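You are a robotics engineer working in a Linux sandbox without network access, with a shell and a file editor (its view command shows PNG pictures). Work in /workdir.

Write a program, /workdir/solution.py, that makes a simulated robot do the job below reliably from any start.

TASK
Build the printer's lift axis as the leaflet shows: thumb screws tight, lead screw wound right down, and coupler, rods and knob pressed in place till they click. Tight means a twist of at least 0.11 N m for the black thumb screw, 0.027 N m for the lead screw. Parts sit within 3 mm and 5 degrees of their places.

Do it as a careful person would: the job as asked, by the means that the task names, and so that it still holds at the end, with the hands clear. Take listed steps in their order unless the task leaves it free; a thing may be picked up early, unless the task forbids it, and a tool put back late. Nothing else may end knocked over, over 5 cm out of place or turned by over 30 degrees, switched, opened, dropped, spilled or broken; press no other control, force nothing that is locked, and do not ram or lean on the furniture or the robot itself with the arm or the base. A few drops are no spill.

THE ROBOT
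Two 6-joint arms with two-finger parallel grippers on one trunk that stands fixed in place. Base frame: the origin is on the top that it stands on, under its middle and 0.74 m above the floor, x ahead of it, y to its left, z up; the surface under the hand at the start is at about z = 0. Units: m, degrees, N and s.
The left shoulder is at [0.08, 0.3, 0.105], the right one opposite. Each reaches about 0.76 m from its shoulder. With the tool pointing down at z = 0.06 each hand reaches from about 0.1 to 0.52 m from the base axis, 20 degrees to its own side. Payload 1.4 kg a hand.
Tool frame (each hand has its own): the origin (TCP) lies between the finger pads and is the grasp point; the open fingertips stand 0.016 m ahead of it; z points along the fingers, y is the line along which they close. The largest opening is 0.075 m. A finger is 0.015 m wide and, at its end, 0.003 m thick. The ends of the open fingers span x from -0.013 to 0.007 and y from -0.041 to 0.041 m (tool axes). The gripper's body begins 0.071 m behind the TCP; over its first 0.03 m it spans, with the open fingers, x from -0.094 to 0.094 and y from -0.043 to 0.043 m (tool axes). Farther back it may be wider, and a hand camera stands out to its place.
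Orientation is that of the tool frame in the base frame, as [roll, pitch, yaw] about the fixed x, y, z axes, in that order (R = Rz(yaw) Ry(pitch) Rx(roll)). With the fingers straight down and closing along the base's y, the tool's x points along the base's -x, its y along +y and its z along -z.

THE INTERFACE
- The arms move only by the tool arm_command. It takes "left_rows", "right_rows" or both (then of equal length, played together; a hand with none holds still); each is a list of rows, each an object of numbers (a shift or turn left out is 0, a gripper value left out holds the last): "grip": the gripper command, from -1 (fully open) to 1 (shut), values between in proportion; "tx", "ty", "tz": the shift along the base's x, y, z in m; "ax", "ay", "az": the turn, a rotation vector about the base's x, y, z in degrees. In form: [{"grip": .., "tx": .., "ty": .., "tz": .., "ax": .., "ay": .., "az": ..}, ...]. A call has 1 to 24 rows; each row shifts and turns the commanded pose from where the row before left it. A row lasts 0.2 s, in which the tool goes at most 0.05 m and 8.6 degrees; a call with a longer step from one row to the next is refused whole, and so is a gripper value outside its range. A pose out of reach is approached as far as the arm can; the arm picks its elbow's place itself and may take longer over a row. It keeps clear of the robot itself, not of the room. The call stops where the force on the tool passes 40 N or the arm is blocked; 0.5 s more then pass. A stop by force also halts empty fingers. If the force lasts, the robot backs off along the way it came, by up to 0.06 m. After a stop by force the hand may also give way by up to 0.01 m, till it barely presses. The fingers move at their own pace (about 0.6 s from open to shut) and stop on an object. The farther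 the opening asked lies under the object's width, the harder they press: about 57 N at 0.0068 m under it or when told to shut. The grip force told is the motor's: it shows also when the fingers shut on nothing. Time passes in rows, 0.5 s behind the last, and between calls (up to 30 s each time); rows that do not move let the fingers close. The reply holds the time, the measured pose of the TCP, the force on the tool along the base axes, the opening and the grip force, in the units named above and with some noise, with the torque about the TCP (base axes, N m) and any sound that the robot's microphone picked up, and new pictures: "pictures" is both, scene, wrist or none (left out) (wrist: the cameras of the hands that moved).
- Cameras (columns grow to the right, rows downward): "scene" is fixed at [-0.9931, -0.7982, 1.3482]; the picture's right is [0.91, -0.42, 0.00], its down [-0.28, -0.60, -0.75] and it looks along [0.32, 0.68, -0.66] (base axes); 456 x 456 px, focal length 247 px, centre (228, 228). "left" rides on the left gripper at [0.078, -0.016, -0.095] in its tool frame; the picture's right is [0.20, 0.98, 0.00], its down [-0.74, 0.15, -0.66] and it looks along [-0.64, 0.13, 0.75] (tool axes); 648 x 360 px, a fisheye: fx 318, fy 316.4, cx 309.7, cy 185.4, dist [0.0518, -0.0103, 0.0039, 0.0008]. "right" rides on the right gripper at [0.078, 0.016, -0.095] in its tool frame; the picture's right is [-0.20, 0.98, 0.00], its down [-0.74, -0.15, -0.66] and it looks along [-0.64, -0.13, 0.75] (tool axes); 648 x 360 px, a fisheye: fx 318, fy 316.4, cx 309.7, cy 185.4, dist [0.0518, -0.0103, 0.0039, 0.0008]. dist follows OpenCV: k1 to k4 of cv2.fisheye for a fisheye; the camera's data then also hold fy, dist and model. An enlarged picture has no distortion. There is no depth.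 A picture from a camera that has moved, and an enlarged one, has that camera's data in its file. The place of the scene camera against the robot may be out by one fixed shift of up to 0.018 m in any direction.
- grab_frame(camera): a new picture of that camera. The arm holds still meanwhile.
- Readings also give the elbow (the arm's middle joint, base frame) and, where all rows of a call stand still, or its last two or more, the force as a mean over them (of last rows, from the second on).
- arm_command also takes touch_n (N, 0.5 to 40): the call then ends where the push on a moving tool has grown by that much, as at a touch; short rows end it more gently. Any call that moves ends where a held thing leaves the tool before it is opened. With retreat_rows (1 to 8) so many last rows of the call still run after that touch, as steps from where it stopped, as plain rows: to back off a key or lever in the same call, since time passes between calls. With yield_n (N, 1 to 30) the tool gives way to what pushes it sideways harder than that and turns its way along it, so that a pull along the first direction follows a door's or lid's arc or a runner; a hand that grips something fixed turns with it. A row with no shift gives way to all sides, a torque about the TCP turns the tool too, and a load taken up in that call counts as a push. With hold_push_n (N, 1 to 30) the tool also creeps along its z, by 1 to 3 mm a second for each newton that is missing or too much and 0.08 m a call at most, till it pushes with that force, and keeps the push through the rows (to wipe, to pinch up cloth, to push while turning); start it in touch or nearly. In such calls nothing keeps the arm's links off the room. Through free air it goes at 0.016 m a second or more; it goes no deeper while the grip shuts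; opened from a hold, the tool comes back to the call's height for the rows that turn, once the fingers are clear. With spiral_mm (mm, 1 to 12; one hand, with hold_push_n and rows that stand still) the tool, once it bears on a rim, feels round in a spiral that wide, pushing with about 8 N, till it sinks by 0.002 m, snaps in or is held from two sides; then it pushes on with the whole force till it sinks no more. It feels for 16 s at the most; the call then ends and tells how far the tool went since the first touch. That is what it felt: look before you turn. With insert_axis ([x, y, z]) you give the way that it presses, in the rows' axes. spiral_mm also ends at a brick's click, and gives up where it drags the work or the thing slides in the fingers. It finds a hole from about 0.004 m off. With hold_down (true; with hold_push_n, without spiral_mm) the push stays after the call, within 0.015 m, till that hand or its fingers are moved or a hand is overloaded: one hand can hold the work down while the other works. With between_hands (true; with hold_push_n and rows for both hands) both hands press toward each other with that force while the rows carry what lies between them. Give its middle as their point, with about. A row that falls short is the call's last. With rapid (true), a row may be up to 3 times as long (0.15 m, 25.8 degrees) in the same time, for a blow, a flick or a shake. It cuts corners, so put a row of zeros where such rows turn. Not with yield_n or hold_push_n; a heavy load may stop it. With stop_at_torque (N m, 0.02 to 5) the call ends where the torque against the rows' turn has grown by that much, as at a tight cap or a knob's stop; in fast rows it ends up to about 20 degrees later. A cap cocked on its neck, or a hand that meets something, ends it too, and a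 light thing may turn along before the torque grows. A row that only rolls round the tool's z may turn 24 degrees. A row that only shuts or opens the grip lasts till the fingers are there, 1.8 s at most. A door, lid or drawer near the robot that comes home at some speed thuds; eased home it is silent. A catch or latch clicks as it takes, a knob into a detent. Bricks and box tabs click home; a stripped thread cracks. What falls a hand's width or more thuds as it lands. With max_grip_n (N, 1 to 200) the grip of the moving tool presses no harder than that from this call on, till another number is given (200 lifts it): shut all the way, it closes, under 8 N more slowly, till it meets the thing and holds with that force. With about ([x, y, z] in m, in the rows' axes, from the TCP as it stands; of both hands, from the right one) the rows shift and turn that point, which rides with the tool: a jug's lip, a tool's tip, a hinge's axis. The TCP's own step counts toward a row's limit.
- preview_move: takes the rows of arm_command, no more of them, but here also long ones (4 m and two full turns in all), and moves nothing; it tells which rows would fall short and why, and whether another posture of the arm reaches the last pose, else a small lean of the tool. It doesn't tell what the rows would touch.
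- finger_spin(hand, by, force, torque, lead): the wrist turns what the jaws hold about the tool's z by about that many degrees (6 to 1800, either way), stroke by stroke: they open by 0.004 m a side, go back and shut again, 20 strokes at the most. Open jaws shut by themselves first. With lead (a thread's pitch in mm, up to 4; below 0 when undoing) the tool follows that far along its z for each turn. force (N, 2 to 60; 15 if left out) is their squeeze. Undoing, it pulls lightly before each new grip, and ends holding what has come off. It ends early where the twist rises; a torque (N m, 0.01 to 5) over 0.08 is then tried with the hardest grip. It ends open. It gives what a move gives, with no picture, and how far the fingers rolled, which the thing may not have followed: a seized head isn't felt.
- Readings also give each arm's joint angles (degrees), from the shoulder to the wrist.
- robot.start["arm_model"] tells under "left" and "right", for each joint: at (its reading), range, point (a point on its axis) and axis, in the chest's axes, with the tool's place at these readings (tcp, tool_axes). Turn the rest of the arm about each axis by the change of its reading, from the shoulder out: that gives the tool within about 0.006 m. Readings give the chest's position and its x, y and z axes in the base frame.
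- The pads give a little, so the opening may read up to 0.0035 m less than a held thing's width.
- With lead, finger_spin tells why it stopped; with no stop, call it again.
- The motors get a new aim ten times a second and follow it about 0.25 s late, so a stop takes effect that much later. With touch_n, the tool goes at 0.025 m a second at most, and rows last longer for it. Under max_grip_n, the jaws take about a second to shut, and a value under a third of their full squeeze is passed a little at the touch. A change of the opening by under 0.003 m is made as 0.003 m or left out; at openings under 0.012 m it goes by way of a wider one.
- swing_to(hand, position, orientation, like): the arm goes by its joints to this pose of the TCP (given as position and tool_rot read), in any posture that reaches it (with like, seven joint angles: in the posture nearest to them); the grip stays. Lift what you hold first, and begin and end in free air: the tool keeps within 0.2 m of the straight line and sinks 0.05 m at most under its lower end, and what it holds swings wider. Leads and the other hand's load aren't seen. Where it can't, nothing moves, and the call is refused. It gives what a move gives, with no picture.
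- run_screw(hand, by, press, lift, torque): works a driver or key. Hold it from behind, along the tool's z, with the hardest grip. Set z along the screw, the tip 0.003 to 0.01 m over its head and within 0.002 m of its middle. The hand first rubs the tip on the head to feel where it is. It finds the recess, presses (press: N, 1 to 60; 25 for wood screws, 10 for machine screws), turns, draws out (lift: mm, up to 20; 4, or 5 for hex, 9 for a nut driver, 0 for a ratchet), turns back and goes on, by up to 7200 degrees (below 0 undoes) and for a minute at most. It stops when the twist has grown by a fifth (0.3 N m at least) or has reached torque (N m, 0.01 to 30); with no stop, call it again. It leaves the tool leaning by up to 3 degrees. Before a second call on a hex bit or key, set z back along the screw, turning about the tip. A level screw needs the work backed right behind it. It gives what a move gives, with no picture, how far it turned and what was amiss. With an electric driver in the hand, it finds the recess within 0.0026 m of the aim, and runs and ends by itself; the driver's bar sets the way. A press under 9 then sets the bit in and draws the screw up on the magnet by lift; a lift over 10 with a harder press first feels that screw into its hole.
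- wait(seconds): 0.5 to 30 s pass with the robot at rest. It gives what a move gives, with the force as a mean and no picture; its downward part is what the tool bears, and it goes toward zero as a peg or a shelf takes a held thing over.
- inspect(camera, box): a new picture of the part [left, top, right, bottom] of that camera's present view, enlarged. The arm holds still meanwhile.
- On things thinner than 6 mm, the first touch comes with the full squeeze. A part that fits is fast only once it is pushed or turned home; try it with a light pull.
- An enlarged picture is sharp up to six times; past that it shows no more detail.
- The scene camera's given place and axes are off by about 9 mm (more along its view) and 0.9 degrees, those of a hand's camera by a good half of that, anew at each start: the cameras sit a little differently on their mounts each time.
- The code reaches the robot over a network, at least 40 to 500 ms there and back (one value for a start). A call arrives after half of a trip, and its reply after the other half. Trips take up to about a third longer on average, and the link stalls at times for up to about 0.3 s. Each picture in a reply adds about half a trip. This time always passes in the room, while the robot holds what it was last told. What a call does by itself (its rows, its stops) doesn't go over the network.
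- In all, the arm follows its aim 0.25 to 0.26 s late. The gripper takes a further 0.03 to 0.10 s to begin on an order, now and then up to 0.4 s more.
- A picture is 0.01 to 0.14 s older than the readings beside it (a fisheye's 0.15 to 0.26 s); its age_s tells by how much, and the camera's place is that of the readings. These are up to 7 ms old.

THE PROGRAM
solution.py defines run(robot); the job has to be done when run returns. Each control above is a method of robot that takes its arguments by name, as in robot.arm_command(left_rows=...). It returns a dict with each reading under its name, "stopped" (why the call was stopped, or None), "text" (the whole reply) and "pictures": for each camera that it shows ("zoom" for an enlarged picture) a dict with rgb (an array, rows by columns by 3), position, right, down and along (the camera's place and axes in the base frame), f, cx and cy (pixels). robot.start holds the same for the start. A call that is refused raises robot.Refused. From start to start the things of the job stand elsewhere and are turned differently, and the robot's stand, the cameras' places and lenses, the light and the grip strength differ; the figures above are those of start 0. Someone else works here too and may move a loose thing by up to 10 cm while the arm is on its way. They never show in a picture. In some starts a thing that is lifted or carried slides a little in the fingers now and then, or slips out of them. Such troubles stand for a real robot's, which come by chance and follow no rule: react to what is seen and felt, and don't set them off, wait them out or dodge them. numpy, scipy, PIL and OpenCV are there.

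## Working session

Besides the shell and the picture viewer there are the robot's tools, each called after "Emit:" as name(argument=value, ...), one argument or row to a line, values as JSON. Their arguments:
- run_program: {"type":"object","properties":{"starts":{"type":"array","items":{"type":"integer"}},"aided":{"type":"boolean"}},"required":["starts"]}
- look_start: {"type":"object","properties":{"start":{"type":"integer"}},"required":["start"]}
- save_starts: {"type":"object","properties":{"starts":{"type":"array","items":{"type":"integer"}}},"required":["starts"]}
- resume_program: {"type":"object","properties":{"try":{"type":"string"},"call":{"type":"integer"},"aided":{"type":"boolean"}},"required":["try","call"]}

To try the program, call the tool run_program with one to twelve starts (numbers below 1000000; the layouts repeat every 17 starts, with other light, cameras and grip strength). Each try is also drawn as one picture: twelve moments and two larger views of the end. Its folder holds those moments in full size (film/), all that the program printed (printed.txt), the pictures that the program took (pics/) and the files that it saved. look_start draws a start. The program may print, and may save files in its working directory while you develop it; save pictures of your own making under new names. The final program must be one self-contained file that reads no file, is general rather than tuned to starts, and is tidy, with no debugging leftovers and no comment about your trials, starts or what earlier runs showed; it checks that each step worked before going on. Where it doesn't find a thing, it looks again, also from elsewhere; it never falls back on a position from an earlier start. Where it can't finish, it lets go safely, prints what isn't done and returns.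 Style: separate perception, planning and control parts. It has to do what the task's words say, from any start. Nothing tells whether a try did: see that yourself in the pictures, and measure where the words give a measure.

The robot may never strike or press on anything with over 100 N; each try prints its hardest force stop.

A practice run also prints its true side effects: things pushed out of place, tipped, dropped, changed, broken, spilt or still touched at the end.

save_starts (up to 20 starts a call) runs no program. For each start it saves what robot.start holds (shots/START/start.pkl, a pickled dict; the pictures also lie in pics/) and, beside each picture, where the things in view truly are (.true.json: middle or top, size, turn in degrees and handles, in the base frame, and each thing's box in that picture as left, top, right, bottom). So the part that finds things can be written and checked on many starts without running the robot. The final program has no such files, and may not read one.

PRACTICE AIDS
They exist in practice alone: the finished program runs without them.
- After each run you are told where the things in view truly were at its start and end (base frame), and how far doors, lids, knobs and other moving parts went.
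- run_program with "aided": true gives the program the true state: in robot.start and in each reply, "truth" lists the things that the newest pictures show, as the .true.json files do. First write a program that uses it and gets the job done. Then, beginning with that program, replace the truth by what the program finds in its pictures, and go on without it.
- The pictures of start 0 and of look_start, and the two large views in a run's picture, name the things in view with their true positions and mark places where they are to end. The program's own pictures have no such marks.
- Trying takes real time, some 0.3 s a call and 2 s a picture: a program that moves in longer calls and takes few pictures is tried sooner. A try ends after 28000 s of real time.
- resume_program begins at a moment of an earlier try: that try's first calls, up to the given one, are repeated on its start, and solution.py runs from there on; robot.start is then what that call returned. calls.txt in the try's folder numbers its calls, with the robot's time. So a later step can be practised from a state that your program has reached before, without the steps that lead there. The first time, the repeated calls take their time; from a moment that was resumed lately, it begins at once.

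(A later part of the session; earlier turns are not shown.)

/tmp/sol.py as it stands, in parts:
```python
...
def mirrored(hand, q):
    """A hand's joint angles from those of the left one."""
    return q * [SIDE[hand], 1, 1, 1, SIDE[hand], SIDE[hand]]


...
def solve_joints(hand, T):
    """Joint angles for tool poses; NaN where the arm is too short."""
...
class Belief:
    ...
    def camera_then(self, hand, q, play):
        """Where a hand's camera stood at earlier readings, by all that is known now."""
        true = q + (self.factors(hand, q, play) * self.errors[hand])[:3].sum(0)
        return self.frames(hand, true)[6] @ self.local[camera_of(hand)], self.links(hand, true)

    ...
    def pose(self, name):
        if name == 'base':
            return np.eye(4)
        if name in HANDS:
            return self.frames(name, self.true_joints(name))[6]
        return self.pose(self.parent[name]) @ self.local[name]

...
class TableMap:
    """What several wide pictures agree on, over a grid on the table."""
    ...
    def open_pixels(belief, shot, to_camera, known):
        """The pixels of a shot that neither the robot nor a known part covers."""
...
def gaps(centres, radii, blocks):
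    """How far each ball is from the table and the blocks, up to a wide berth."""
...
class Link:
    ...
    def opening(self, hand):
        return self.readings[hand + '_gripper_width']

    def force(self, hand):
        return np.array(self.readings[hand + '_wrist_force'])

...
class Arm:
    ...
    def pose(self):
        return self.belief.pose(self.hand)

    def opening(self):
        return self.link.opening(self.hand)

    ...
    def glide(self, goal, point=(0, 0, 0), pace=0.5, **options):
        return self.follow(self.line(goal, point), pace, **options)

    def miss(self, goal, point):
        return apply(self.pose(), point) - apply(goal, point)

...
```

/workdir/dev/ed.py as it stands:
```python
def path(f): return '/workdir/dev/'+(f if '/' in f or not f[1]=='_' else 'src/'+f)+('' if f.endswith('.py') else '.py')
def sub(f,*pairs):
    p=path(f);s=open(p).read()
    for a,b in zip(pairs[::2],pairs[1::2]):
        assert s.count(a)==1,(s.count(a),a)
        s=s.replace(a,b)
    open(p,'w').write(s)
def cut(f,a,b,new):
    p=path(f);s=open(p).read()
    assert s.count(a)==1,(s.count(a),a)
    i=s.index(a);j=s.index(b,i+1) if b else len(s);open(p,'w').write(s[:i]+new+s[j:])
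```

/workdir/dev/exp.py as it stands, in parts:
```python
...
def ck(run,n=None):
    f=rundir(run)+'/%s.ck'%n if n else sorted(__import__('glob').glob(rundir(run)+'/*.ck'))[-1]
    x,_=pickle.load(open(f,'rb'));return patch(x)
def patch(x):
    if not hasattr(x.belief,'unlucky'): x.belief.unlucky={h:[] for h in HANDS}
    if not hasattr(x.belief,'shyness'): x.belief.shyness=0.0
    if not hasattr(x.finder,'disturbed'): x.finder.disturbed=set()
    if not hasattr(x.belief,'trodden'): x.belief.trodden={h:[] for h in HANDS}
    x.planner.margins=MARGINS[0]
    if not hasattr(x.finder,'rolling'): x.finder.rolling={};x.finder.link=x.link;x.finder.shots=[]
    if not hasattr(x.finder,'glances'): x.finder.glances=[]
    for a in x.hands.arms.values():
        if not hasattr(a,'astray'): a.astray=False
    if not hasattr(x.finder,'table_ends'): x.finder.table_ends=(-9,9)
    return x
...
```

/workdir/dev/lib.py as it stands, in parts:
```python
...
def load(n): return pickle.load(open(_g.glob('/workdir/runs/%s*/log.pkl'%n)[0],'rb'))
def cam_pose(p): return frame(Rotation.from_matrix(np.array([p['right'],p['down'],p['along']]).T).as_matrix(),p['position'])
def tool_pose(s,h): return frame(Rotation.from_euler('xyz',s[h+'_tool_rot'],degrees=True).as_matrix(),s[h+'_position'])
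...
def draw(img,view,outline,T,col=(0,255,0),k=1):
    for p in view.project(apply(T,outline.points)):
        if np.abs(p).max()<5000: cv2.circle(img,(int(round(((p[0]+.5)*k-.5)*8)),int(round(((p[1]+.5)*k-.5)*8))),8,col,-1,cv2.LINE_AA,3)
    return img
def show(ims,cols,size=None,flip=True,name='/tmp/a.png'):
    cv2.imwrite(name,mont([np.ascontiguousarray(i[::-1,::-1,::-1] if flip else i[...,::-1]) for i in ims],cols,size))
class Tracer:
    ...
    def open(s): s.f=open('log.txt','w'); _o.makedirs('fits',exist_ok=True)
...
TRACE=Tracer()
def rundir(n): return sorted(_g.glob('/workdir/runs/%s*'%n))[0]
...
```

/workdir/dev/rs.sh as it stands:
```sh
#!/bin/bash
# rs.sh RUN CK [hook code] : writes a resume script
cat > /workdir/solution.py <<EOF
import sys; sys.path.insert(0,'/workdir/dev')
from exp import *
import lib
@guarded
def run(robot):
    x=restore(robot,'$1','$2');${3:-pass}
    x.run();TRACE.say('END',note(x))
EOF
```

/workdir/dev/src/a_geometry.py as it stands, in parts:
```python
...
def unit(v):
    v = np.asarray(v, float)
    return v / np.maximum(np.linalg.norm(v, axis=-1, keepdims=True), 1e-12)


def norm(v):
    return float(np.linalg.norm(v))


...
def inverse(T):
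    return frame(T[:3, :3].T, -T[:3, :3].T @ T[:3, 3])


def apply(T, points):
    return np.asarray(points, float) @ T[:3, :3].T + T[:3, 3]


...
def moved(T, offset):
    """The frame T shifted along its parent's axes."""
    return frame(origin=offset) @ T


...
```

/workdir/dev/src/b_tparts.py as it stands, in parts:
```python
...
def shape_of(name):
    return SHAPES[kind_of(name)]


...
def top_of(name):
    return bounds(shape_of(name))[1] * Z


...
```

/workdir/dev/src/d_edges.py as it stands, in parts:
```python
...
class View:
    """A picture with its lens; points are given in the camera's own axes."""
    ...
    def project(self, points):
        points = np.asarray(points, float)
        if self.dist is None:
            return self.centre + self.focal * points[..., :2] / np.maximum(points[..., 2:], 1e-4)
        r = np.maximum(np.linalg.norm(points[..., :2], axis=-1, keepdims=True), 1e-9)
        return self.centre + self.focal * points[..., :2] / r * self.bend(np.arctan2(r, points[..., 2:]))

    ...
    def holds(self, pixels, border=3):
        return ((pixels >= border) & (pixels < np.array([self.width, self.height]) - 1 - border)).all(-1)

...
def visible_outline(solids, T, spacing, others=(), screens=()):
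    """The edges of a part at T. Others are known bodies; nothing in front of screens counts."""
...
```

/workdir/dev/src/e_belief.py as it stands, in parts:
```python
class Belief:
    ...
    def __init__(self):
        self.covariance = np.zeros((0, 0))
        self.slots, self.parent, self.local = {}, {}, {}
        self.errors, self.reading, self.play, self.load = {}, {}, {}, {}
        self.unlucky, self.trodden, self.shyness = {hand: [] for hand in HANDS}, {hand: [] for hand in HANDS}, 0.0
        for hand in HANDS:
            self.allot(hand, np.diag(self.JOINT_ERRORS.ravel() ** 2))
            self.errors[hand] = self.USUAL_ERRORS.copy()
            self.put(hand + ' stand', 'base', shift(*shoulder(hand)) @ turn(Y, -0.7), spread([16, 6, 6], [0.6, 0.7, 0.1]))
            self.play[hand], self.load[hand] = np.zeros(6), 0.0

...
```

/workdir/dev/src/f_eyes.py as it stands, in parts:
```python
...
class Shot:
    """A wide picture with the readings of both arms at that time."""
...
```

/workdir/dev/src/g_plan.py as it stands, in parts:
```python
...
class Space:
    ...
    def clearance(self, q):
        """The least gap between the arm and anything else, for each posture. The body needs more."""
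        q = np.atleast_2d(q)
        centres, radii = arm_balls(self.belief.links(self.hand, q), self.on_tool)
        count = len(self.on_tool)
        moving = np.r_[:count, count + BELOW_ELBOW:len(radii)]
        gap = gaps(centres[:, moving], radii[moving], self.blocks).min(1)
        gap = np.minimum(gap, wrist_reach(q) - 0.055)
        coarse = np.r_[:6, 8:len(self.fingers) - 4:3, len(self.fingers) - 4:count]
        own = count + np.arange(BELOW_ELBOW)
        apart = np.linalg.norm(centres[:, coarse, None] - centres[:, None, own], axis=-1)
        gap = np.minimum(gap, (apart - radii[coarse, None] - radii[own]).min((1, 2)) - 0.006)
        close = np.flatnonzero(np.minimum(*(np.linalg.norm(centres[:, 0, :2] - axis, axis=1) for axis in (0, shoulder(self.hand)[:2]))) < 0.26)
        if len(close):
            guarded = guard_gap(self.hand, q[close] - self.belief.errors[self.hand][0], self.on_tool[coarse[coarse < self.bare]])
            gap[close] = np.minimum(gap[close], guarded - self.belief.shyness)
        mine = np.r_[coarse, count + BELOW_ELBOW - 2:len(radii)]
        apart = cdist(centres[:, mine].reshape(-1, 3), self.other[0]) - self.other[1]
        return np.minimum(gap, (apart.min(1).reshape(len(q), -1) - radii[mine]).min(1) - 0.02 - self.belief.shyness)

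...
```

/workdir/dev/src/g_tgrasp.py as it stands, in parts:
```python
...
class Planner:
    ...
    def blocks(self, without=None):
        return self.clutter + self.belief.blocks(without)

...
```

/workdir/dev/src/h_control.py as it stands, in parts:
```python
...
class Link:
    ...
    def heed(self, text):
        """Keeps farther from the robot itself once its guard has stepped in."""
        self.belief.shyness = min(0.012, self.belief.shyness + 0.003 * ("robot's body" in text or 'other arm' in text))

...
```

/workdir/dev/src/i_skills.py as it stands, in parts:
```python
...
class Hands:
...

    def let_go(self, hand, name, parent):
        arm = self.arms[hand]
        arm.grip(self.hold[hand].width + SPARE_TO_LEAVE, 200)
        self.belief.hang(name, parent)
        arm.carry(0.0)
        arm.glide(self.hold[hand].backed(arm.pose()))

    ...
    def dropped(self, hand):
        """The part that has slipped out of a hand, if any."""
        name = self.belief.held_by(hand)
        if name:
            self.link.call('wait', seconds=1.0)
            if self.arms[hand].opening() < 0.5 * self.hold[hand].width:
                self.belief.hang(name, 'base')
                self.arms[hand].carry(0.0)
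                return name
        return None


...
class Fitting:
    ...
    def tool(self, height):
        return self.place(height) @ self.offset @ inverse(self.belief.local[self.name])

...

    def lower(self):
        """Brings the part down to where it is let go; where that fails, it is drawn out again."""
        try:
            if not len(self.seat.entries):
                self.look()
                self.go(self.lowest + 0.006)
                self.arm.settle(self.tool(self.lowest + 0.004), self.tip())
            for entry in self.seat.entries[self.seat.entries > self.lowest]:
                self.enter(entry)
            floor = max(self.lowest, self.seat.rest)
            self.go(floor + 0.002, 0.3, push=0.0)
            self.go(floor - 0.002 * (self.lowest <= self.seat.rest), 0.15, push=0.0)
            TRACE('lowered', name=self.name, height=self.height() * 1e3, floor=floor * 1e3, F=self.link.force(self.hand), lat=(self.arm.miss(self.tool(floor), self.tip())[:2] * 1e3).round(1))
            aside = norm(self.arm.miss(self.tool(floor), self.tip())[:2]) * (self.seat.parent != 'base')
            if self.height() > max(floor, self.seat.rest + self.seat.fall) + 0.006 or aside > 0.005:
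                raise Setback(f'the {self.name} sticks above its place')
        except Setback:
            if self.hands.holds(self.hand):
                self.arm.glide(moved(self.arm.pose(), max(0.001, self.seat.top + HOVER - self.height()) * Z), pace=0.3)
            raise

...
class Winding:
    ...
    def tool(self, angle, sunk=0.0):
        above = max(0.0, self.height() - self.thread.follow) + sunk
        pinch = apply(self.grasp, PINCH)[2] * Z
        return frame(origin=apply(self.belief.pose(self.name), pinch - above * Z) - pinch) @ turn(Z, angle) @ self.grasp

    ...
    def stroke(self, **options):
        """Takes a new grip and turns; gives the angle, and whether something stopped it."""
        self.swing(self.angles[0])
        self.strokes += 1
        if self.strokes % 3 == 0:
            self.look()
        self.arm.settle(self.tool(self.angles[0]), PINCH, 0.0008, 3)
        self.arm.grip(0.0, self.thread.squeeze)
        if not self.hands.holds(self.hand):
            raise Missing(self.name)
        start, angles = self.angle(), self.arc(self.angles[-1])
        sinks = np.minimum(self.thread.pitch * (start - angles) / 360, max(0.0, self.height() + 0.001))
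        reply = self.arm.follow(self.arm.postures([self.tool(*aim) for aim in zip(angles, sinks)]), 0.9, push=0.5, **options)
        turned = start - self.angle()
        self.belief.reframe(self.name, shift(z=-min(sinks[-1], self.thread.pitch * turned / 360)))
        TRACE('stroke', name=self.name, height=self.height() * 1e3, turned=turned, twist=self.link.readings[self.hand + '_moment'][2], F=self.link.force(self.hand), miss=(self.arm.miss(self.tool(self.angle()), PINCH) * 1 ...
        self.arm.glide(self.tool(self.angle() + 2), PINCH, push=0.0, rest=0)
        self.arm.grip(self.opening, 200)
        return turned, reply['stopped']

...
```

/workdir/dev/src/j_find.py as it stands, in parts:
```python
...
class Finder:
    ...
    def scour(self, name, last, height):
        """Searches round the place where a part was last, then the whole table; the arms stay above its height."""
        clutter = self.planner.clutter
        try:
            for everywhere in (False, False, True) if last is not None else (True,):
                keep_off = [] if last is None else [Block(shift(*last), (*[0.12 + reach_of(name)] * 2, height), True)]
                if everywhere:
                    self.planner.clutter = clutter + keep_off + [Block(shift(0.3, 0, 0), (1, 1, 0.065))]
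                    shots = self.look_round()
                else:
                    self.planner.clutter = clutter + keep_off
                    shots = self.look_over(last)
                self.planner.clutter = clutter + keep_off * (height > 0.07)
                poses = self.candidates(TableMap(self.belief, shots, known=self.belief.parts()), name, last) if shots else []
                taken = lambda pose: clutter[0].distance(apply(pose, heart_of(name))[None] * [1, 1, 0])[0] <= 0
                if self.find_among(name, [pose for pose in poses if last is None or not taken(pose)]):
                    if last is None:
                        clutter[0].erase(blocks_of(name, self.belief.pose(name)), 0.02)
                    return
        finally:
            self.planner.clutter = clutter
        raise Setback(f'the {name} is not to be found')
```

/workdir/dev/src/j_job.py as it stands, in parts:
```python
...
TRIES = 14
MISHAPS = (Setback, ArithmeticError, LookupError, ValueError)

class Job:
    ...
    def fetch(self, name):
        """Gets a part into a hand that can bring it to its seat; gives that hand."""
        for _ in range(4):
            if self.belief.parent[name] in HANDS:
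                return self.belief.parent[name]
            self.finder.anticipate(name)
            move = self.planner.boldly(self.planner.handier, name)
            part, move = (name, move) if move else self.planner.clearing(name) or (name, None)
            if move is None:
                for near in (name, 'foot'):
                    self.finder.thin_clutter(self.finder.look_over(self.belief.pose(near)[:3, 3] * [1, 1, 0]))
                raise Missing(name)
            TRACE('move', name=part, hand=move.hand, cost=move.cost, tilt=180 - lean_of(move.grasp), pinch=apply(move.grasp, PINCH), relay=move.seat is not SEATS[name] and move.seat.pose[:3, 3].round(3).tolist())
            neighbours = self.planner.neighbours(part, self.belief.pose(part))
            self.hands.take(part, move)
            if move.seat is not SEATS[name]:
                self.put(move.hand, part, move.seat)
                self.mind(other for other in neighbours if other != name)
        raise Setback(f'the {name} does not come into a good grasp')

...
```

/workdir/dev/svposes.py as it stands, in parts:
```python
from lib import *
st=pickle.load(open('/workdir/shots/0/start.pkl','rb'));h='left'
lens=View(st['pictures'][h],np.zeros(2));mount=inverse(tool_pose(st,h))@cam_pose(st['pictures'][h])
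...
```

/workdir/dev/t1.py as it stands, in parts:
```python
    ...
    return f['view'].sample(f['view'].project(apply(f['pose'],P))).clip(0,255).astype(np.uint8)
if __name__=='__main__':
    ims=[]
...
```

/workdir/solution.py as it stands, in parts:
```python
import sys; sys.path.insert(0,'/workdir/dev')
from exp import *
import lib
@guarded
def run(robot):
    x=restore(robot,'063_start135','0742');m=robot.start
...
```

```bash
cd /workdir/dev; cat > e1.py <<'EOF'
from ed import *
# A
sub('j_find',"self.planner.clutter = clutter + keep_off * (height > 0.07)","self.planner.clutter = clutter + keep_off if height > 0.07 else clutter")
sub('j_job',"MISHAPS = (Setback, ArithmeticError, LookupError, ValueError)","MISHAPS = (Setback, ArithmeticError, AttributeError, LookupError, TypeError, ValueError)")
# C
sub('e_belief',"        self.unlucky, self.trodden, self.shyness = {hand: [] for hand in HANDS}, {hand: [] for hand in HANDS}, 0.0\n",
"        self.unlucky, self.trodden = {hand: [] for hand in HANDS}, {hand: [] for hand in HANDS}\n        self.shyness = {\"robot's body\": 0.0, 'other arm': 0.0}\n")
sub('g_plan',"guarded - self.belief.shyness)","guarded - self.belief.shyness[\"robot's body\"])",
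"        return np.minimum(gap, (apart.min(1).reshape(len(q), -1) - radii[mine]).min(1) - 0.02 - self.belief.shyness)",
"        apart = (apart.min(1).reshape(len(q), -1) - radii[mine]).min(1)\n        return np.minimum(gap, apart - 0.02 - self.belief.shyness['other arm'])")
sub('h_control',"""        self.belief.shyness = min(0.012, self.belief.shyness + 0.003 * ("robot's body" in text or 'other arm' in text))""",
"""        for part, gap in self.belief.shyness.items():
            self.belief.shyness[part] = min(0.012, gap + 0.003 * (part in text))""")
sub('j_job',"""            if move is None:
                for near in (name, 'foot'):""","""            if move is None:
                self.belief.shyness = {part: gap / 2 for part, gap in self.belief.shyness.items()}
                for near in (name, 'foot'):""")
sub('i_skills',"        return turned, reply['stopped']","        return turned, 'torque' in (reply['stopped'] or '')",
'"""Takes a new grip and turns; gives the angle, and whether something stopped it."""','"""Takes a new grip and turns; gives the angle, and whether the twist stopped it."""')
sub('/exp.py' and 'exp.py',"    if not hasattr(x.belief,'shyness'): x.belief.shyness=0.0","    if not isinstance(getattr(x.belief,'shyness',0),dict): x.belief.shyness={\"robot's body\":0.0,'other arm':0.0}")
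EOF
python3 e1.py; grep -h "stop_at_torque" runs/../../runs/06*/log.txt 2>/dev/null | head -1; cat ../runs/063*/log.txt | grep "stop_at_torque" | sed 's/^\[[0-9 ]*\]//' | cut -c1-110 | sort | uniq -c | sort -rn | head; ls ../runs/063_start131/pics | tail -5; grep -n "MISHAP\|STEP" ../runs/063_start131/log.txt | cut -c1-140 | tail -22
```

```text
     25    reply arm_command {'stop_at_torque': 0.15} stopped in row 3 (right hand): the torque grew by the amount ask
     10    reply arm_command {'stop_at_torque': 0.15} stopped in row 3 (left hand): the torque grew by the amount aske
      6    reply arm_command {'stop_at_torque': 0.15} stopped in row 2 (left hand): the torque grew by the amount aske
      5    reply arm_command {'stop_at_torque': 0.15} None ['left hand out of reach, approached as far as the arm can:
      4    reply arm_command {'stop_at_torque': 0.15} stopped in row 2 (right hand): the torque grew by the amount ask
      3    reply arm_command {'stop_at_torque': 0.15} stopped in row 8 (right hand): the torque grew by the amount ask
      3    reply arm_command {'stop_at_torque': 0.15} stopped in row 6 (right hand): the torque grew by the amount ask
      2    reply arm_command {'stop_at_torque': 0.15} stopped in row 17 (right hand): the torque grew by the amount as
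      2    reply arm_command {'stop_at_torque': 0.15} stopped in row 14 (left hand): the torque grew by the amount ask
      2    reply arm_command {'stop_at_torque': 0.15} stopped in row 13 (right hand): the torque grew by the amount as
993_right.png
995_right.json
995_right.png
997_right.json
997_right.png
114:[192 336] STEP fit the screw 1 cpu 31 rss 497 foot [0.292, -0.062] -71 | motor [0, 0, 0]/0 | strap [1, 0, 0]/0
140:[229 436] MISHAP Missing the screw 1 is not where it was ['fit', 'fetch', 'take', 'grasp']
175:[274 523] STEP fit the screw 2 cpu 70 rss 497 foot [0.292, -0.061] -71 | strap [1, -1, 0]/0 | screw 1 [0, -1, 5]/1
197:[324 623] STEP run screw 1 in cpu 79 rss 497 foot [0.293, -0.061] -71 | screw 1 [0, -1, 5]/0 | screw 2 [0, 0, 5]/0
228:[434 912] STEP tighten screw 2 cpu 81 rss 497 foot [0.292, -0.062] -71 | screw 1 [0, 0, -1]/0 | screw 2 [1, 1, 5]/0
267:[554 1208] STEP tighten screw 1 cpu 84 rss 497 foot [0.293, -0.062] -71 | screw 1 [-1, 0, 0]/0 | screw 2 [0, 1, 0]/0
284:[588 1253] STEP fit the coupler cpu 86 rss 497 foot [0.293, -0.061] -71 | screw 1 [-1, -1, 0]/0 | screw 2 [0, 0, 0]/0
306:[627 1317] STEP fit the rod 1 cpu 87 rss 497 foot [0.292, -0.061] -71 | screw 2 [1, 0, 0]/0 | coupler [1, 0, -1]/0
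313:[646 1357] MISHAP Setback the right arm stopped: stopped in row 10 (right hand): the held thing left the tool; the commanded pose is now
386:[825 1724] MISHAP Setback the rod 1 is not to be found ['recover', 'refind', 'search', 'scour']
427:[917 1896] MISHAP Setback the rod 1 is not to be found ['recover', 'refind', 'search', 'scour']
493:[1026 2093] MISHAP Setback the rod 1 is not to be found ['recover', 'refind', 'search', 'scour']
535:[1107 2260] MISHAP Setback the rod 1 has moved ['fit', 'fetch', 'take', 'grasp']
543:[1123 2286] MISHAP Missing the rod 1 is not where it was ['fit', 'fetch', 'take', 'grasp', 'close_on']
649:[1292 2588] MISHAP Missing the rod 1 is not where it was ['fit', 'fetch']
739:[1472 2941] MISHAP Setback the rod 1 is not to be found ['recover', 'refind', 'search', 'scour']
854:[1635 3217] MISHAP Setback the rod 1 is not to be found ['recover', 'refind', 'search', 'scour']
896:[1746 3413] MISHAP Missing the rod 1 is not where it was ['fit', 'fetch', 'take', 'grasp', 'close_on']
1051:[2055 3950] MISHAP Setback the rod 1 is not to be found ['recover', 'refind', 'search', 'scour']
1146:[2195 4192] MISHAP Setback the rod 1 is not to be found ['recover', 'refind', 'search', 'scour']
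1225:[2347 4458] MISHAP Setback the rod 1 is not to be found ['recover', 'refind', 'search', 'scour']
1343:[2514 4748] MISHAP Setback the rod 1 is not to be found ['recover', 'refind', 'search', 'scour']
```

```bash
cd /workdir/dev; cat > e1.py <<'EOF'
from ed import *
sub('i_skills',"""            self.go(floor + 0.002, 0.3, push=0.0)
            self.go(floor - 0.002 * (self.lowest <= self.seat.rest), 0.15, push=0.0)
""","""            self.slide_down(floor)
""",
"""            if self.hands.holds(self.hand):
                self.arm.glide(moved(self.arm.pose(), max(0.001""","""            if not self.hands.is_empty(self.hand):
                self.arm.glide(moved(self.arm.pose(), max(0.001""",
"""    def lower(self):
""","""    def slide_down(self, floor):
        \"\"\"Goes down in short stages till the part is at this height or sticks, so that it is never pushed hard.\"\"\"
        for height in (*np.arange(self.height() - 0.012, floor + 0.005, -0.012), floor + 0.002):
            self.go(height, 0.3, push=0.0, rest=0)
            TRACE('stage', lag=(self.height() - height) * 1e3, lat=(self.arm.miss(self.tool(height), self.tip())[:2] * 1e3).round(1), F=self.link.force(self.hand))
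            if self.height() > height + 0.007:
                return
        self.go(floor - 0.002 * (self.lowest <= self.seat.rest), 0.15, push=0.0)

    def lower(self):
""",
"""    def let_go(self, hand, name, parent):
""","""    def is_empty(self, hand):
        return self.arms[hand].opening() < 0.5 * self.hold[hand].width

    def let_go(self, hand, name, parent):
""",
"            if self.arms[hand].opening() < 0.5 * self.hold[hand].width:\n                self.belief.hang","            if self.is_empty(hand):\n                self.belief.hang")
EOF
python3 e1.py; ./rs.sh 063_start135 0742; ls ../runs/063_start131/pics | awk -F_ '$1>700 && $1<730' | tr '\n' ' '; cat ../runs/063_start131/pics/712_*.json | head -c 700
```

```text
703_zoom.json 703_zoom.png 712_left.json 712_left.png 714_left.json 714_left.png 716_left.json 716_left.png 720_zoom.json 720_zoom.png 721_left.json 721_left.png 724_zoom.json 724_zoom.png 725_left.json 725_left.png 729_zoom.json 729_zoom.png {"position": [0.332, 0.1965, 0.22], "right": [0.7813, -0.5768, 0.2387], "down": [-0.4997, -0.3487, 0.7929], "along": [-0.3741, -0.7387, -0.5607], "f": 318.0, "cx": 309.7, "cy": 185.4, "fy": 316.4, "dist": [0.0518, -0.0103, 0.0039, 0.0008], "model": "fisheye", "age_s": 0.242}
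```

Emit:
resume_program(
  try="063_start135",
  call=742,
  aided=true,
)

```text
start 135: the program ran to its end; ended at 1896 s after 527 calls; force stops 0; side effects: none; picture: runs/068_start135/film.png
truly, at the start (base frame, m): axis foot middle [0.219, 0.089, 0.023], turned -162.0 degrees; motor strap middle [0.352, 0.25, 0.004], turned -70.0 degrees; stop sleeve middle [0.327, -0.09, 0.03], turned -162.0 degrees; brass bushing middle [0.385, 0.102, 0.012], turned -127.0 degrees; stop sleeve middle [0.301, 0.378, 0.03], turned -69.0 degrees; brass bushing middle [0.407, 0.184, 0.012], turned -72.0 degrees; lift carriage middle [0.323, -0.183, 0.01], turned -24.0 degrees; top block middle [0.205, -0.094, 0.009], turned 109.0 degrees; black thumb screw middle [0.455, -0.169, 0.009], turned -60.0 degrees; guide rod middle [0.412, -0.036, 0.09], turned 90.0 degrees; black thumb screw middle [0.446, -0.259, 0.009], turned -146.0 degrees; guide rod middle [0.412, -0.078, 0.09], turned 90.0 degrees; shaft coupler middle [0.279, 0.23, 0.01], turned 37.0 degrees; lead screw middle [0.412, -0.12, 0.073], turned 90.0 degrees; jog knob middle [0.456, 0.167, 0.009], turned -62.0 degrees; filament drive wheel middle [0.38, 0.472, 0.009], turned 90.0 degrees
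truly, at the end (base frame, m): axis foot middle [0.22, 0.088, 0.023], turned -161.0 degrees; motor strap middle [0.22, 0.088, 0.05], turned -161.0 degrees; brass bushing middle [0.259, 0.101, 0.101], turned -120.0 degrees; stop sleeve middle [0.18, 0.074, 0.058], turned 145.0 degrees; brass bushing middle [0.18, 0.074, 0.101], turned -134.0 degrees; lift carriage middle [0.22, 0.087, 0.098], turned 19.0 degrees; top block middle [0.219, 0.088, 0.175], turned 19.0 degrees; guide rod middle [0.259, 0.101, 0.093], turned -146.0 degrees; shaft coupler middle [0.219, 0.087, 0.069], turned 31.0 degrees; lead screw middle [0.22, 0.087, 0.138], turned 124.0 degrees; jog knob middle [0.22, 0.087, 0.202], turned -103.0 degrees; output carrier middle [0.247, 0.485, 0.018], turned -105.0 degrees; output bearing middle [0.317, 0.472, 0.004], turned 90.0 degrees; ring gear middle [0.264, 0.576, 0.015], turned -82.0 degrees; filament drive wheel middle [0.38, 0.472, 0.009], turned 90.0 degrees; gearbox cover middle [0.374, 0.559, 0.007], turned -100.0 degrees
The lift axis is built.
```

```bash
cd /workdir/dev; grep "stage" ../runs/068_start135/log.txt | cut -c1-90 | awk 'NR%2==0' | head -30; grep -c MISHAP ../runs/068_start135/log.txt; python3 - <<'EOF'
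import cv2,numpy as np
ims=[cv2.imread('/workdir/runs/063_start131/pics/%d_left.png'%i)[::-1,::-1] for i in (712,714,716)]
cv2.imwrite('/tmp/a.png',np.vstack([np.hstack(ims[:2]),np.hstack([ims[2],ims[2]*0])]))
EOF
```

```text
[793 1261] stage lag=1.601 lat=[ 0.2 -0.2] F=[-0.5  0.5  0.9]
[795 1263] stage lag=-1.0165 lat=[-0.7 -0.4] F=[1.3 0.1 0.2]
[797 1266] stage lag=-1.7559 lat=[ 0. -0.] F=[-2.6 -1.   0.1]
[799 1268] stage lag=1.8119 lat=[-0.3 -0.1] F=[ 0.  -0.5  1. ]
[801 1270] stage lag=-0.3182 lat=[-0.3  0.1] F=[ 0.2 -0.2  0.2]
[803 1273] stage lag=-0.1049 lat=[-0.4  0.2] F=[ 0.5 -0.2  1. ]
[833 1314] stage lag=2.0474 lat=[ 0.2 -1.7] F=[ 0.  -1.1  0.6]
[835 1316] stage lag=-0.7617 lat=[ 0.7 -0.6] F=[-0.4 -0.8  0.7]
[837 1319] stage lag=-1.8633 lat=[ 1.2 -0.3] F=[0.5 0.  1.3]
[839 1321] stage lag=0.1279 lat=[ 1.1 -0.6] F=[0.4 0.6 1.2]
[841 1323] stage lag=0.8407 lat=[ 1.4 -0.2] F=[-1.1 -0.1  0.9]
[843 1326] stage lag=-0.684 lat=[ 0.9 -0.5] F=[0.6 1.8 1.7]
[893 1393] stage lag=-1.5874 lat=[0.1 0.4] F=[0.7 0.6 0.7]
[895 1395] stage lag=-2.7578 lat=[-0.  -1.3] F=[-0.3  1.4  0.2]
[897 1398] stage lag=-0.8475 lat=[-0.3  0.3] F=[0.1 2.2 0. ]
[929 1440] stage lag=1.5418 lat=[0.3 0.5] F=[ 0.5 -1.2  1.9]
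[931 1442] stage lag=1.3951 lat=[ 0.  -0.2] F=[ 1.7 -0.8  0.8]
[933 1445] stage lag=0.0804 lat=[0.1 0. ] F=[ 0.4 -2.  -0.1]
[971 1481] stage lag=-0.2022 lat=[ 0.4 -0.2] F=[ 0.3 -1.   0.9]
[973 1483] stage lag=0.8317 lat=[ 0.3 -0.2] F=[ 0.9 -1.5  0.1]
[975 1486] stage lag=0.9194 lat=[-0.1 -0.1] F=[-0.3 -2.   2.3]
[1036 1556] stage lag=1.4723 lat=[-0.   0.3] F=[-0.5  0.1 -1.2]
[1251 1870] stage lag=2.2058 lat=[ 0.4 -0.8] F=[-0.4  0.2  0.8]
1
```

View /tmp/a.png

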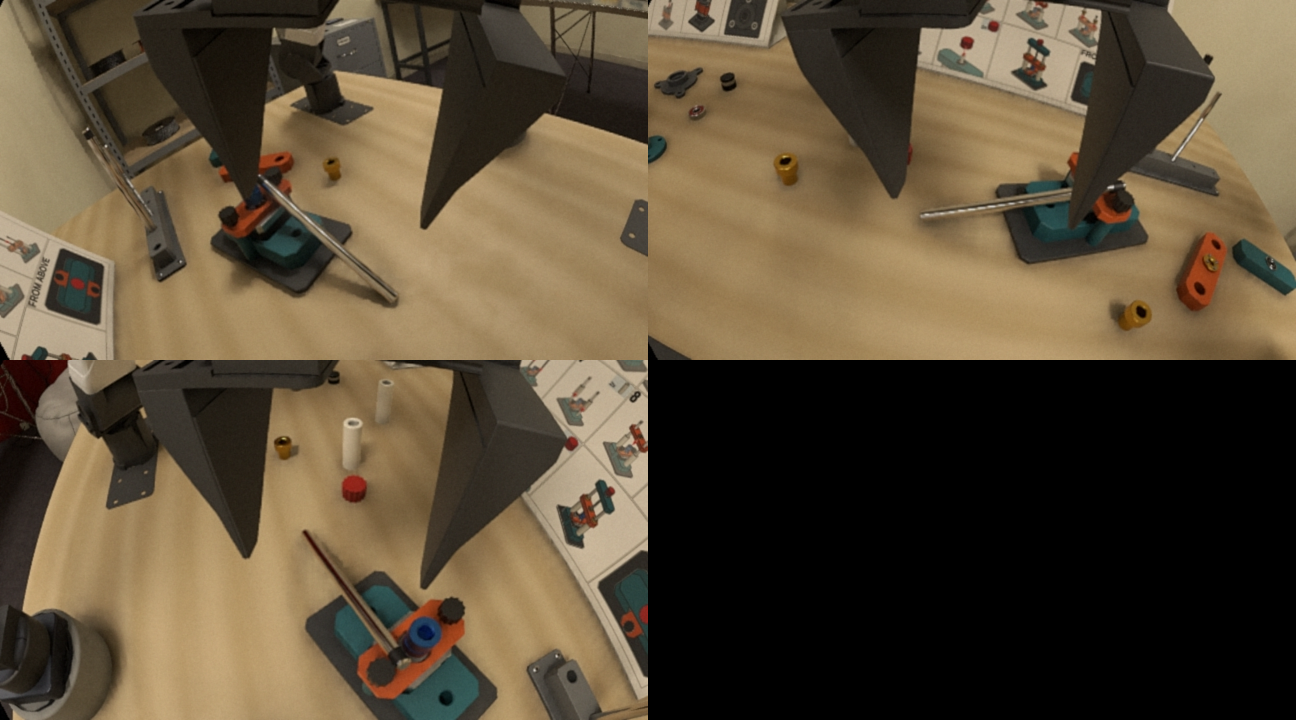

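```bash
cd /workdir/dev; grep -H "identify name=\(rod\|lead\)" ../runs/*/log.txt | awk -F: '{print $1}' | uniq -c; sed -n 95,176p src/e_belief.py | grep -n "def " ; grep -n "def camera_then" -A14 src/e_belief.py; du -sh ../runs; df -h /workdir | tail -1
```

```text
      5 ../runs/024_start10/log.txt
     42 ../runs/044_start1/log.txt
      1 ../runs/050_start15/log.txt
    108 ../runs/055_start3/log.txt
      1 ../runs/056_start40/log.txt
    137 ../runs/063_start131/log.txt
      3 ../runs/063_start132/log.txt
11:    def pose(self, name):
18:    def relative(self, a, b):
24:    def reframe(self, name, change):
30:    def snapshot(self):
33:    def go_back(self, snapshot):
36:    def forget(self, name):
40:    def swap(self, a, b):
44:    def parts(self):
47:    def blocks(self, without=None):
50:    def held_by(self, hand):
53:    def hang(self, name, parent):
61:    def absorb(self, J, prior, twist, information):
73:    def constrain(self, a, b, pose, information):
81:def played(play, change):
68:    def camera_then(self, hand, q, play):
69-        """Where a hand's camera stood at earlier readings, by all that is known now."""
70-        true = q + (self.factors(hand, q, play) * self.errors[hand])[:3].sum(0)
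71-        return self.frames(hand, true)[6] @ self.local[camera_of(hand)], self.links(hand, true)
72-
73-    def stand(self, hand):
74-        """Carries the arm from its drawn place to its true one."""
75-        return self.local[hand + ' stand'] @ shift(*-shoulder(hand))
76-
77-    def frames(self, hand, q):
78-        return self.stand(hand) @ chain(hand, q)
79-
80-    def links(self, hand, q):
81-        """Frames of the arm's bodies, which lead from the drawn shoulder to the true tool."""
82-        tool = self.frames(hand, q)[..., 6, :, :]
48G	../runs
/dev/vda        252G   50G   32G  61% /
```

```bash
cd /workdir/dev; du -sh ../runs/* | sort -h | tail -4; du -sh ../runs/063_start130/*  | sort -h | tail -4; for r in 024_start10 044_start1 050_start15 055_start3 056_start40 063_start132; do echo == $r; grep "identify name=\(rod\|lead\)" ../runs/$r/log.txt | head -3 | cut -c1-130; ls ../runs/$r/pics | grep -c png; done
```

```text
1.2G	../runs/060_start127
1.2G	../runs/063_start131
1.3G	../runs/063_start132
1.4G	../runs/056_start47
52M	../runs/063_start130/fits
54M	../runs/063_start130/log.pkl
130M	../runs/063_start130/0078.ck
153M	../runs/063_start130/pics
== 024_start10
[147 304] identify name=rod 2 merits=[(0.45, 90, 93), (0.42, 90, -87), (0.41, 90, -88), (0.36, 90, -92)]
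[149 308] identify name=rod 2 merits=[(0.39, 90, -88), (0.38, 90, -91), (0.37, 90, 91), (0.36, 90, 89)]
[151 312] identify name=rod 2 merits=[(0.4, 90, -89), (0.39, 90, 93), (0.38, 90, 90), (0.34, 90, -94)]
67
== 044_start1
[690 1236] identify name=rod 1 merits=[(0.15, 90, -91), (0.12, 90, -32), (0.11, 90, 89), (0.11, 90, 88)]
[695 1246] identify name=rod 1 merits=[(0.16, 90, 95), (0.14, 90, -92), (0.09, 90, 87), (0.08, 90, -30)]
[702 1260] identify name=rod 1 merits=[(0.15, 90, 156), (0.15, 90, 10), (0.09, 90, -21), (0.09, 90, -166)]
369
== 050_start15
[738 1379] identify name=rod 1 merits=[(0.56, 90, -140), (0.47, 90, -138), (0.46, 90, 42), (0.33, 90, 45)]
15
== 055_start3
[783 1414] identify name=rod 1 merits=[(0.2, 90, -118), (0.19, 90, 62), (0.15, 90, 11), (0.15, 90, -70)]
[787 1421] identify name=rod 1 merits=[(0.11, 90, 116), (0.1, 90, -75), (0.09, 90, 137), (0.09, 90, -39)]
[790 1424] identify name=rod 1 merits=[(0.13, 90, 23), (0.11, 90, -31), (0.08, 90, -149), (0.07, 90, 13)]
885
== 056_start40
[1093 1694] identify name=lead screw merits=[(0.73, 90, 97), (0.62, 90, -84), (0.37, 90, -73), (0.33, 90, 106)]
389
== 063_start132
[1186 2078] identify name=lead screw merits=[(0.06, 90, 122), (0.01, 90, 142), (0.01, 90, -56), (0.0, 90, 91)]
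[1189 2084] identify name=lead screw merits=[(0.19, 90, -54), (0.17, 90, 118), (0.12, 90, 139), (0.08, 90, -47)]
[1191 2084] identify name=lead screw merits=[(0.72, 90, -43), (0.68, 90, 137), (0.67, 90, 137), (0.63, 90, -43)]
379
```

```bash
cd /workdir/dev; find ../runs -name "*.ck" -size +30M | grep -v "/06[3-9]_" | xargs rm -f; df -h /workdir | tail -1; for r in 044_start1 050_start15 055_start3 056_start40 063_start132; do echo == $r; grep "MISHAP\|FAKE" ../runs/$r/log.txt | grep -n "rod\|lead\|left the tool" | head -3 | cut -c1-150; ls ../runs/$r/*.ck | tail -3 | xargs -n1 basename | tr '\n' ' '; ls ../runs/$r/pics | grep "left.png\|right.png" | sed 's/.png//' | sort -n | awk -F_ '$1>300' | head -12 | tr '\n' ' '; echo; done
```

```text
/dev/vda        252G   43G   39G  53% /
== 044_start1
2:[615 1116] MISHAP Setback the rod 1 does not go in ['fit', 'put', 'lower', 'enter']
3:[668 1198] MISHAP Missing the rod 1 is not where it was ['fit', 'check']
5:[816 1472] MISHAP Missing the rod 1 is not where it was ['fit', 'fetch']
0499.ck 0532.ck 0582.ck 742_left 745_left 747_left 751_right 756_right 763_left 766_left 770_left 774_left 778_left 781_left 784_left 
== 050_start15
1:[722 1349] FAKE DROP rod 1 from [ 0.297 -0.071  0.049] foot [ 0.196 -0.081]
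2:[724 1351] MISHAP Setback left the tool ['fit', 'put', 'arrive', 'approach', 'bad']
0707.ck 793_right 795_right 798_right 
== 055_start3
2:[123 204] MISHAP Setback left the tool ['fit', 'put', 'arrive', 'approach', 'bad']
4:[270 431] MISHAP Setback left the tool ['fit', 'fetch', 'put', 'arrive', 'approach', 'bad']
9:[767 1386] FAKE DROP rod 1 from [0.354 0.009 0.11 ] foot [ 0.281 -0.059]
0185.ck 0222.ck 0255.ck 317_right 319_right 321_right 326_right 328_right 331_right 333_right 335_right 338_right 352_right 354_right 357_right 
== 056_start40
2:[1067 1658] MISHAP Missing the lead screw is not where it was ['wind_down', '__enter__', 'look']
3:[1129 1744] MISHAP Setback the lead screw has slid in the fingers ['wind_down', 'fit', 'put', 'lower', 'enter', 'look']
4:[1292 1938] MISHAP Setback the lead screw does not go in ['wind_down', 'fit', 'put', 'lower', 'enter']
0000.ck 1148_right 1151_right 1153_right 
== 063_start132
1:[1161 2034] MISHAP Missing the lead screw is not where it was ['fit', 'check']
1235.ck 1331.ck 1366.ck 1243_right 1247_right 1250_right 1254_right 1258_right 
```

```bash
cd /workdir/dev; cat > t3.py <<'EOF'
from exp import *
import glob
def shots_of(run,ids,x):
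    b=x.belief;out=[]
    for i in ids:
        f=glob.glob(rundir(run)+'/pics/%d_*.json'%i)[0];p=json.load(open(f));h='left' if 'left' in f else 'right'
        p['rgb']=cv2.imread(f.replace('.json','.png'))[...,::-1]
        p0=json.load(open('/workdir/start0/pics/000_%s.json'%h));s0=pickle.load(open('/workdir/shots/0/start.pkl','rb'))
        if not hasattr(x,'m0'): x.m0={}
        if h not in x.m0:
            st=int(run.split('start')[-1]);g=glob.glob('/workdir/runs/*_start%d/pics/000_%s.json'%(st,h))
            x.m0[h]=inverse(tool_pose(s0,h))@cam_pose(s0['pictures'][h])
        q=solve_joints(h,cam_pose(p)@inverse(x.m0[h]))
        s=Shot.__new__(Shot);s.hand=h;s.view=View(p,x.eyes.tint[h]);s.readings={h:(q,np.zeros(6),0.075),OTHER[h]:(mirrored(OTHER[h],PARKED),np.zeros(6),0.075)}
        out.append(s)
    return out
CASES={'a':('063_start131','0627',(712,714,716),'rod 1'),'b':('050_start15','0707',(793,795,798),'rod 1'),'c':('063_start132','1235',(1243,1247,1250),'lead screw'),'d':('044_start1','0582',(742,745,747),'rod 1')}
if __name__=='__main__':
    ims=[]
    for k,(run,c,ids,name) in CASES.items():
        x=ck(run,c);S=shots_of(run,ids,x)
        for s in S:
            T=inverse(x.belief.camera_then(s.hand,*s.readings[s.hand][:2])[0])@x.belief.pose('foot');im=s.view.rgb.copy()
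            ims.append(draw(im,s.view,visible_outline(shape_of('foot'),T,0.006),T))
    show(ims,3,size=None)
EOF
python3 t3.py; python3 -c "
import cv2;i=cv2.imread('/tmp/a.png');print(i.shape);cv2.imwrite('/tmp/a.png',cv2.resize(i,None,fx=1500/i.shape[1],fy=1500/i.shape[1],interpolation=cv2.INTER_AREA))"
```

```text
(1440, 1944, 3)
```

View /tmp/a.png

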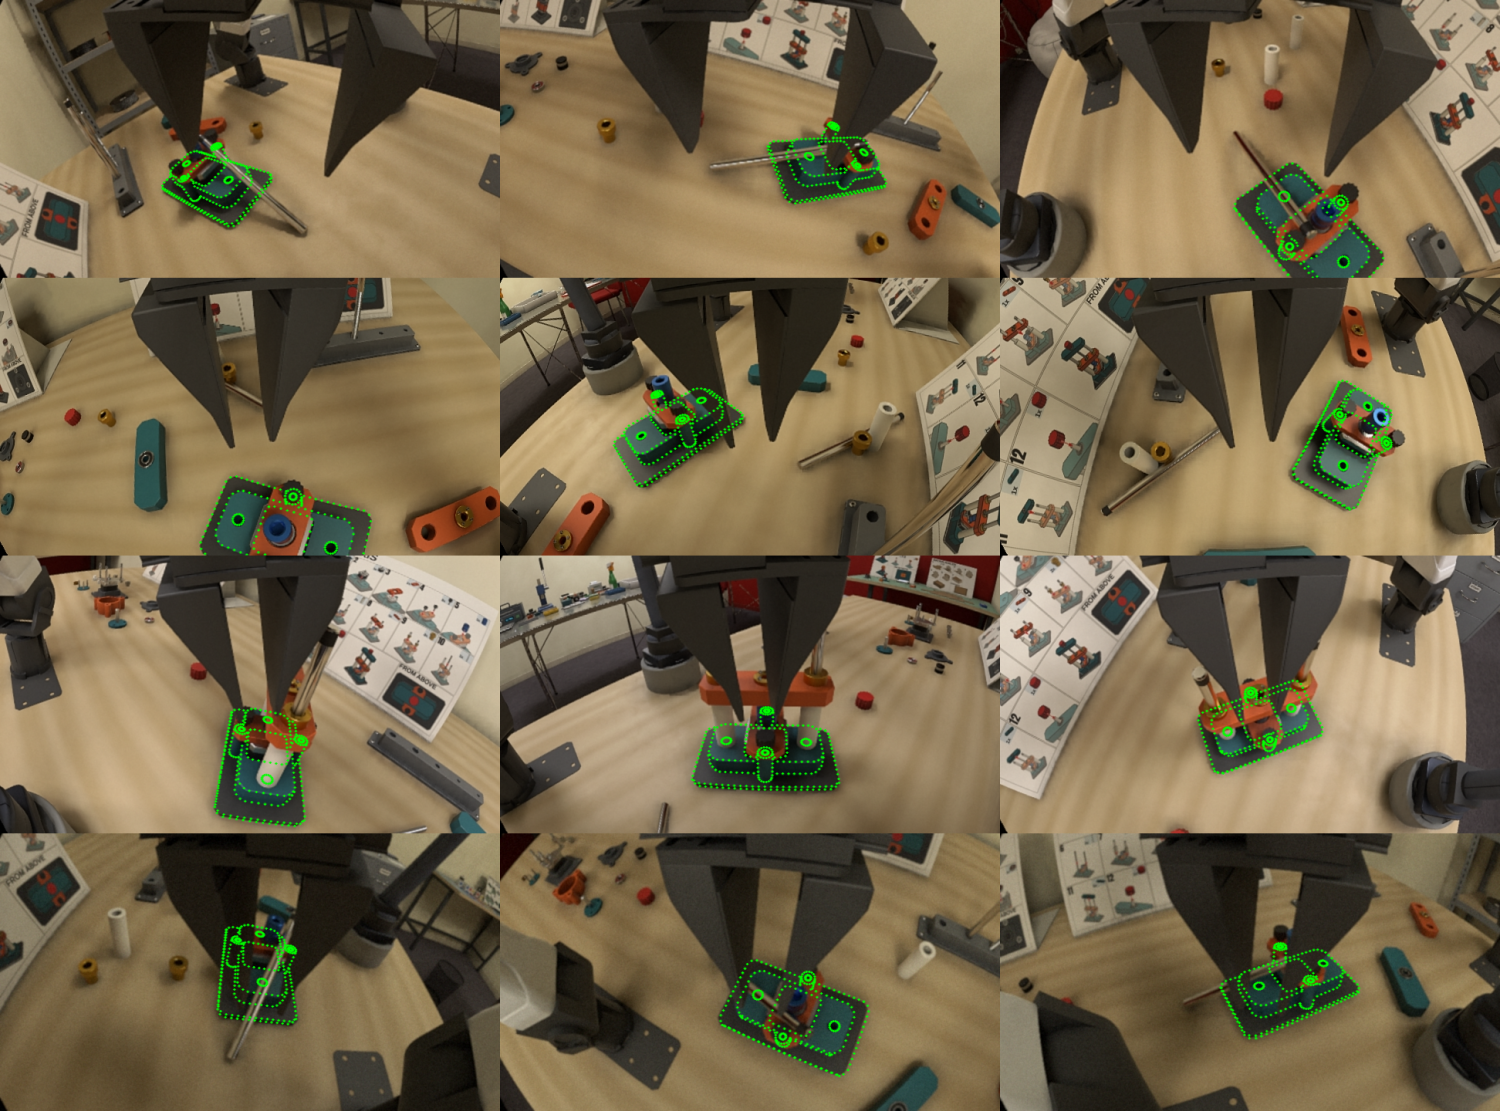

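```bash
cd /workdir/dev; cat > t4.py <<'EOF'
from t3 import *
HEADINGS=np.radians(np.arange(0,180,15))
def streaks(view):
    """For each pixel of a wide picture, how much it looks like a thin bar that runs in each of some directions."""
    light = np.log(view.smooth + 20).mean(-1)
    slopes = np.dstack([cv2.Sobel(light, -1, 1, 0), cv2.Sobel(light, -1, 0, 1)]) / 8
    slopes /= np.linalg.norm(slopes, axis=-1, keepdims=True) + 0.04
    along, across = (slopes @ np.array([np.cos(HEADINGS + a), np.sin(HEADINGS + a)], np.float32) for a in (0, np.pi / 2))
    rising, falling, ragged = (cv2.GaussianBlur(part, (0, 0), 3) for part in (np.maximum(across, 0), np.maximum(-across, 0), np.abs(along)))
    return np.clip((np.minimum(rising, falling) - 0.8 * ragged) / 0.08, 0, 1)
class Streaks:
    def __init__(self, belief, shots):
        self.views=[]
        for shot in shots:
            to_camera = inverse(belief.camera_then(shot.hand, *shot.readings[shot.hand][:2])[0])
            seen=TableMap.open_pixels(belief, shot, to_camera, ())
            self.views.append((shot.view,to_camera,seen,streaks(shot.view)*seen[...,None]))
    def votes(self,points,ways=None):
        seen_total=total=0.0
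        for view,to_camera,seen,layers in self.views:
            local=apply(to_camera,points);pixels=view.project(local)
            usable=view.holds(pixels,1)&(local[...,2]>0.04)&(np.linalg.norm(local,axis=-1)<0.6)
            column,row=np.moveaxis(np.rint(pixels).astype(int)*usable[...,None],-1,0)
            if ways is None: found=layers.max(-1)[row,column]
            else:
                run=view.project(apply(to_camera,points+0.002*ways))-pixels
                found=layers[row,column,np.rint(np.arctan2(run[...,1],run[...,0])/HEADINGS[1]).astype(int)%len(HEADINGS)]
            seen_total=seen_total+usable*seen[row,column];total=total+usable*found
        return total/np.maximum(seen_total+0.5,2.5)
    def bars(self,name,blocks,near):
        length=top_of(name)[2];rng=np.random.default_rng(0)
        grid=np.stack(np.meshgrid(np.arange(0,0.62,0.005),np.arange(-0.6,0.6,0.005),np.arange(0.005,0.13,0.005),indexing='ij'),-1)
        V=self.votes(grid)
        free=lambda P:gaps(P,0.0,blocks)>0.003
        spots=grid[(V>0.45)&(V==maximum_filter(V,3))]
        spots=spots[free(spots)]
        print('spots',len(spots))
        apart=cdist(spots,spots)
        pairs=np.argwhere(np.triu((apart>0.025)&(apart<length)))
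        a,b=spots[rng.permutation(pairs)[:20000].T]
        ways=unit(b-a);keep=np.abs(ways[:,2])<0.8
        middles,ways=((a+b)/2)[keep],ways[keep]
        print('pairs',len(pairs),len(ways))
        n=int(length/0.006)
        for stage in range(3):
            s=np.arange(-n,n+1)*0.006
            P=middles[:,None]+s[:,None]*ways[:,None]
            score=self.votes(P,ways[:,None])
            score=np.where(free(P),score,-0.3)
            merit=np.lib.stride_tricks.sliding_window_view(score,n+1,1).mean(-1)
            first=merit.argmax(1);merit=merit.max(1)
            middles=middles+(s[first]+n*0.003)[:,None]*ways
            best=np.argsort(-merit)[:60]
            middles,ways,merit=middles[best],ways[best],merit[best]
            if stage<2:
                jig=rng.standard_normal((2,30,len(best),3))*np.arange(30)[:,None,None].clip(0,1)
                middles=(middles+0.002*jig[0]).reshape(-1,3);ways=unit(ways+0.04*jig[1]).reshape(-1,3)
        out=[]
        for m,w,g in zip(middles,ways,merit):
            if all(norm(np.cross(m-m2,w2))>0.015 or abs(w@w2)<0.95 for _,m2,w2 in out): out.append((g,m,w))
        return out
from scipy.ndimage import maximum_filter
if __name__=='__main__':
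    ims=[]
    for k,(run,c,ids,name) in CASES.items():
        x=ck(run,c);S=shots_of(run,ids,x);b=x.belief
        for s in S: s.readings[s.hand]=(*s.readings[s.hand][:2],0.075 if k=='a' else 0.018)
        t=time.process_time();M=Streaks(b,S);B=M.bars(name,x.planner.clutter+TRUNK+b.blocks(name),None)
        print(k,'cpu %.1f'%(time.process_time()-t),[(round(g,2),m.round(3).tolist(),w.round(2).tolist()) for g,m,w in B[:3]])
        for view,tc,seen,L in M.views:
            im=(view.rgb*0.6).astype(np.uint8);im[...,2]=np.maximum(im[...,2],(255*L.max(-1)).astype(np.uint8))
            for (g,m,w),col in zip(B[:2],((0,255,0),(255,0,0))):
                for p in view.project(apply(tc,m+np.linspace(-.5,.5,12)[:,None]*top_of(name)[2]*w)): cv2.circle(im,(int(p[0]),int(p[1])),2,col,-1)
            ims.append(im)
    show(ims,3,size=None)
    i=cv2.imread('/tmp/a.png');cv2.imwrite('/tmp/a.png',cv2.resize(i,None,fx=1500/i.shape[1],fy=1500/i.shape[1],interpolation=cv2.INTER_AREA))
EOF
python3 t4.py
```

```text
spots 653
pairs 78120 18426
a cpu 1.7 [(np.float32(0.77), [0.268, 0.004, 0.04], [0.12, -0.9, 0.41])]
spots 1223
pairs 240934 18730
b cpu 1.5 [(np.float32(0.8), [0.512, 0.141, 0.102], [0.56, 0.79, -0.23]), (np.float32(0.8), [0.452, 0.222, 0.082], [0.35, 0.84, -0.42])]
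spots 744
pairs 52667 17104
c cpu 1.3 [(np.float32(0.79), [0.503, -0.11, 0.004], [0.02, 1.0, 0.01])]
spots 351
pairs 17010 16112
d cpu 1.3 [(np.float32(0.62), [0.429, 0.088, 0.04], [0.38, -0.87, -0.31]), (np.float32(0.61), [0.452, 0.08, 0.004], [-0.04, 1.0, 0.01]), (np.float32(0.6), [0.418, 0.081, 0.05], [0.49, -0.77, -0.41])]
```

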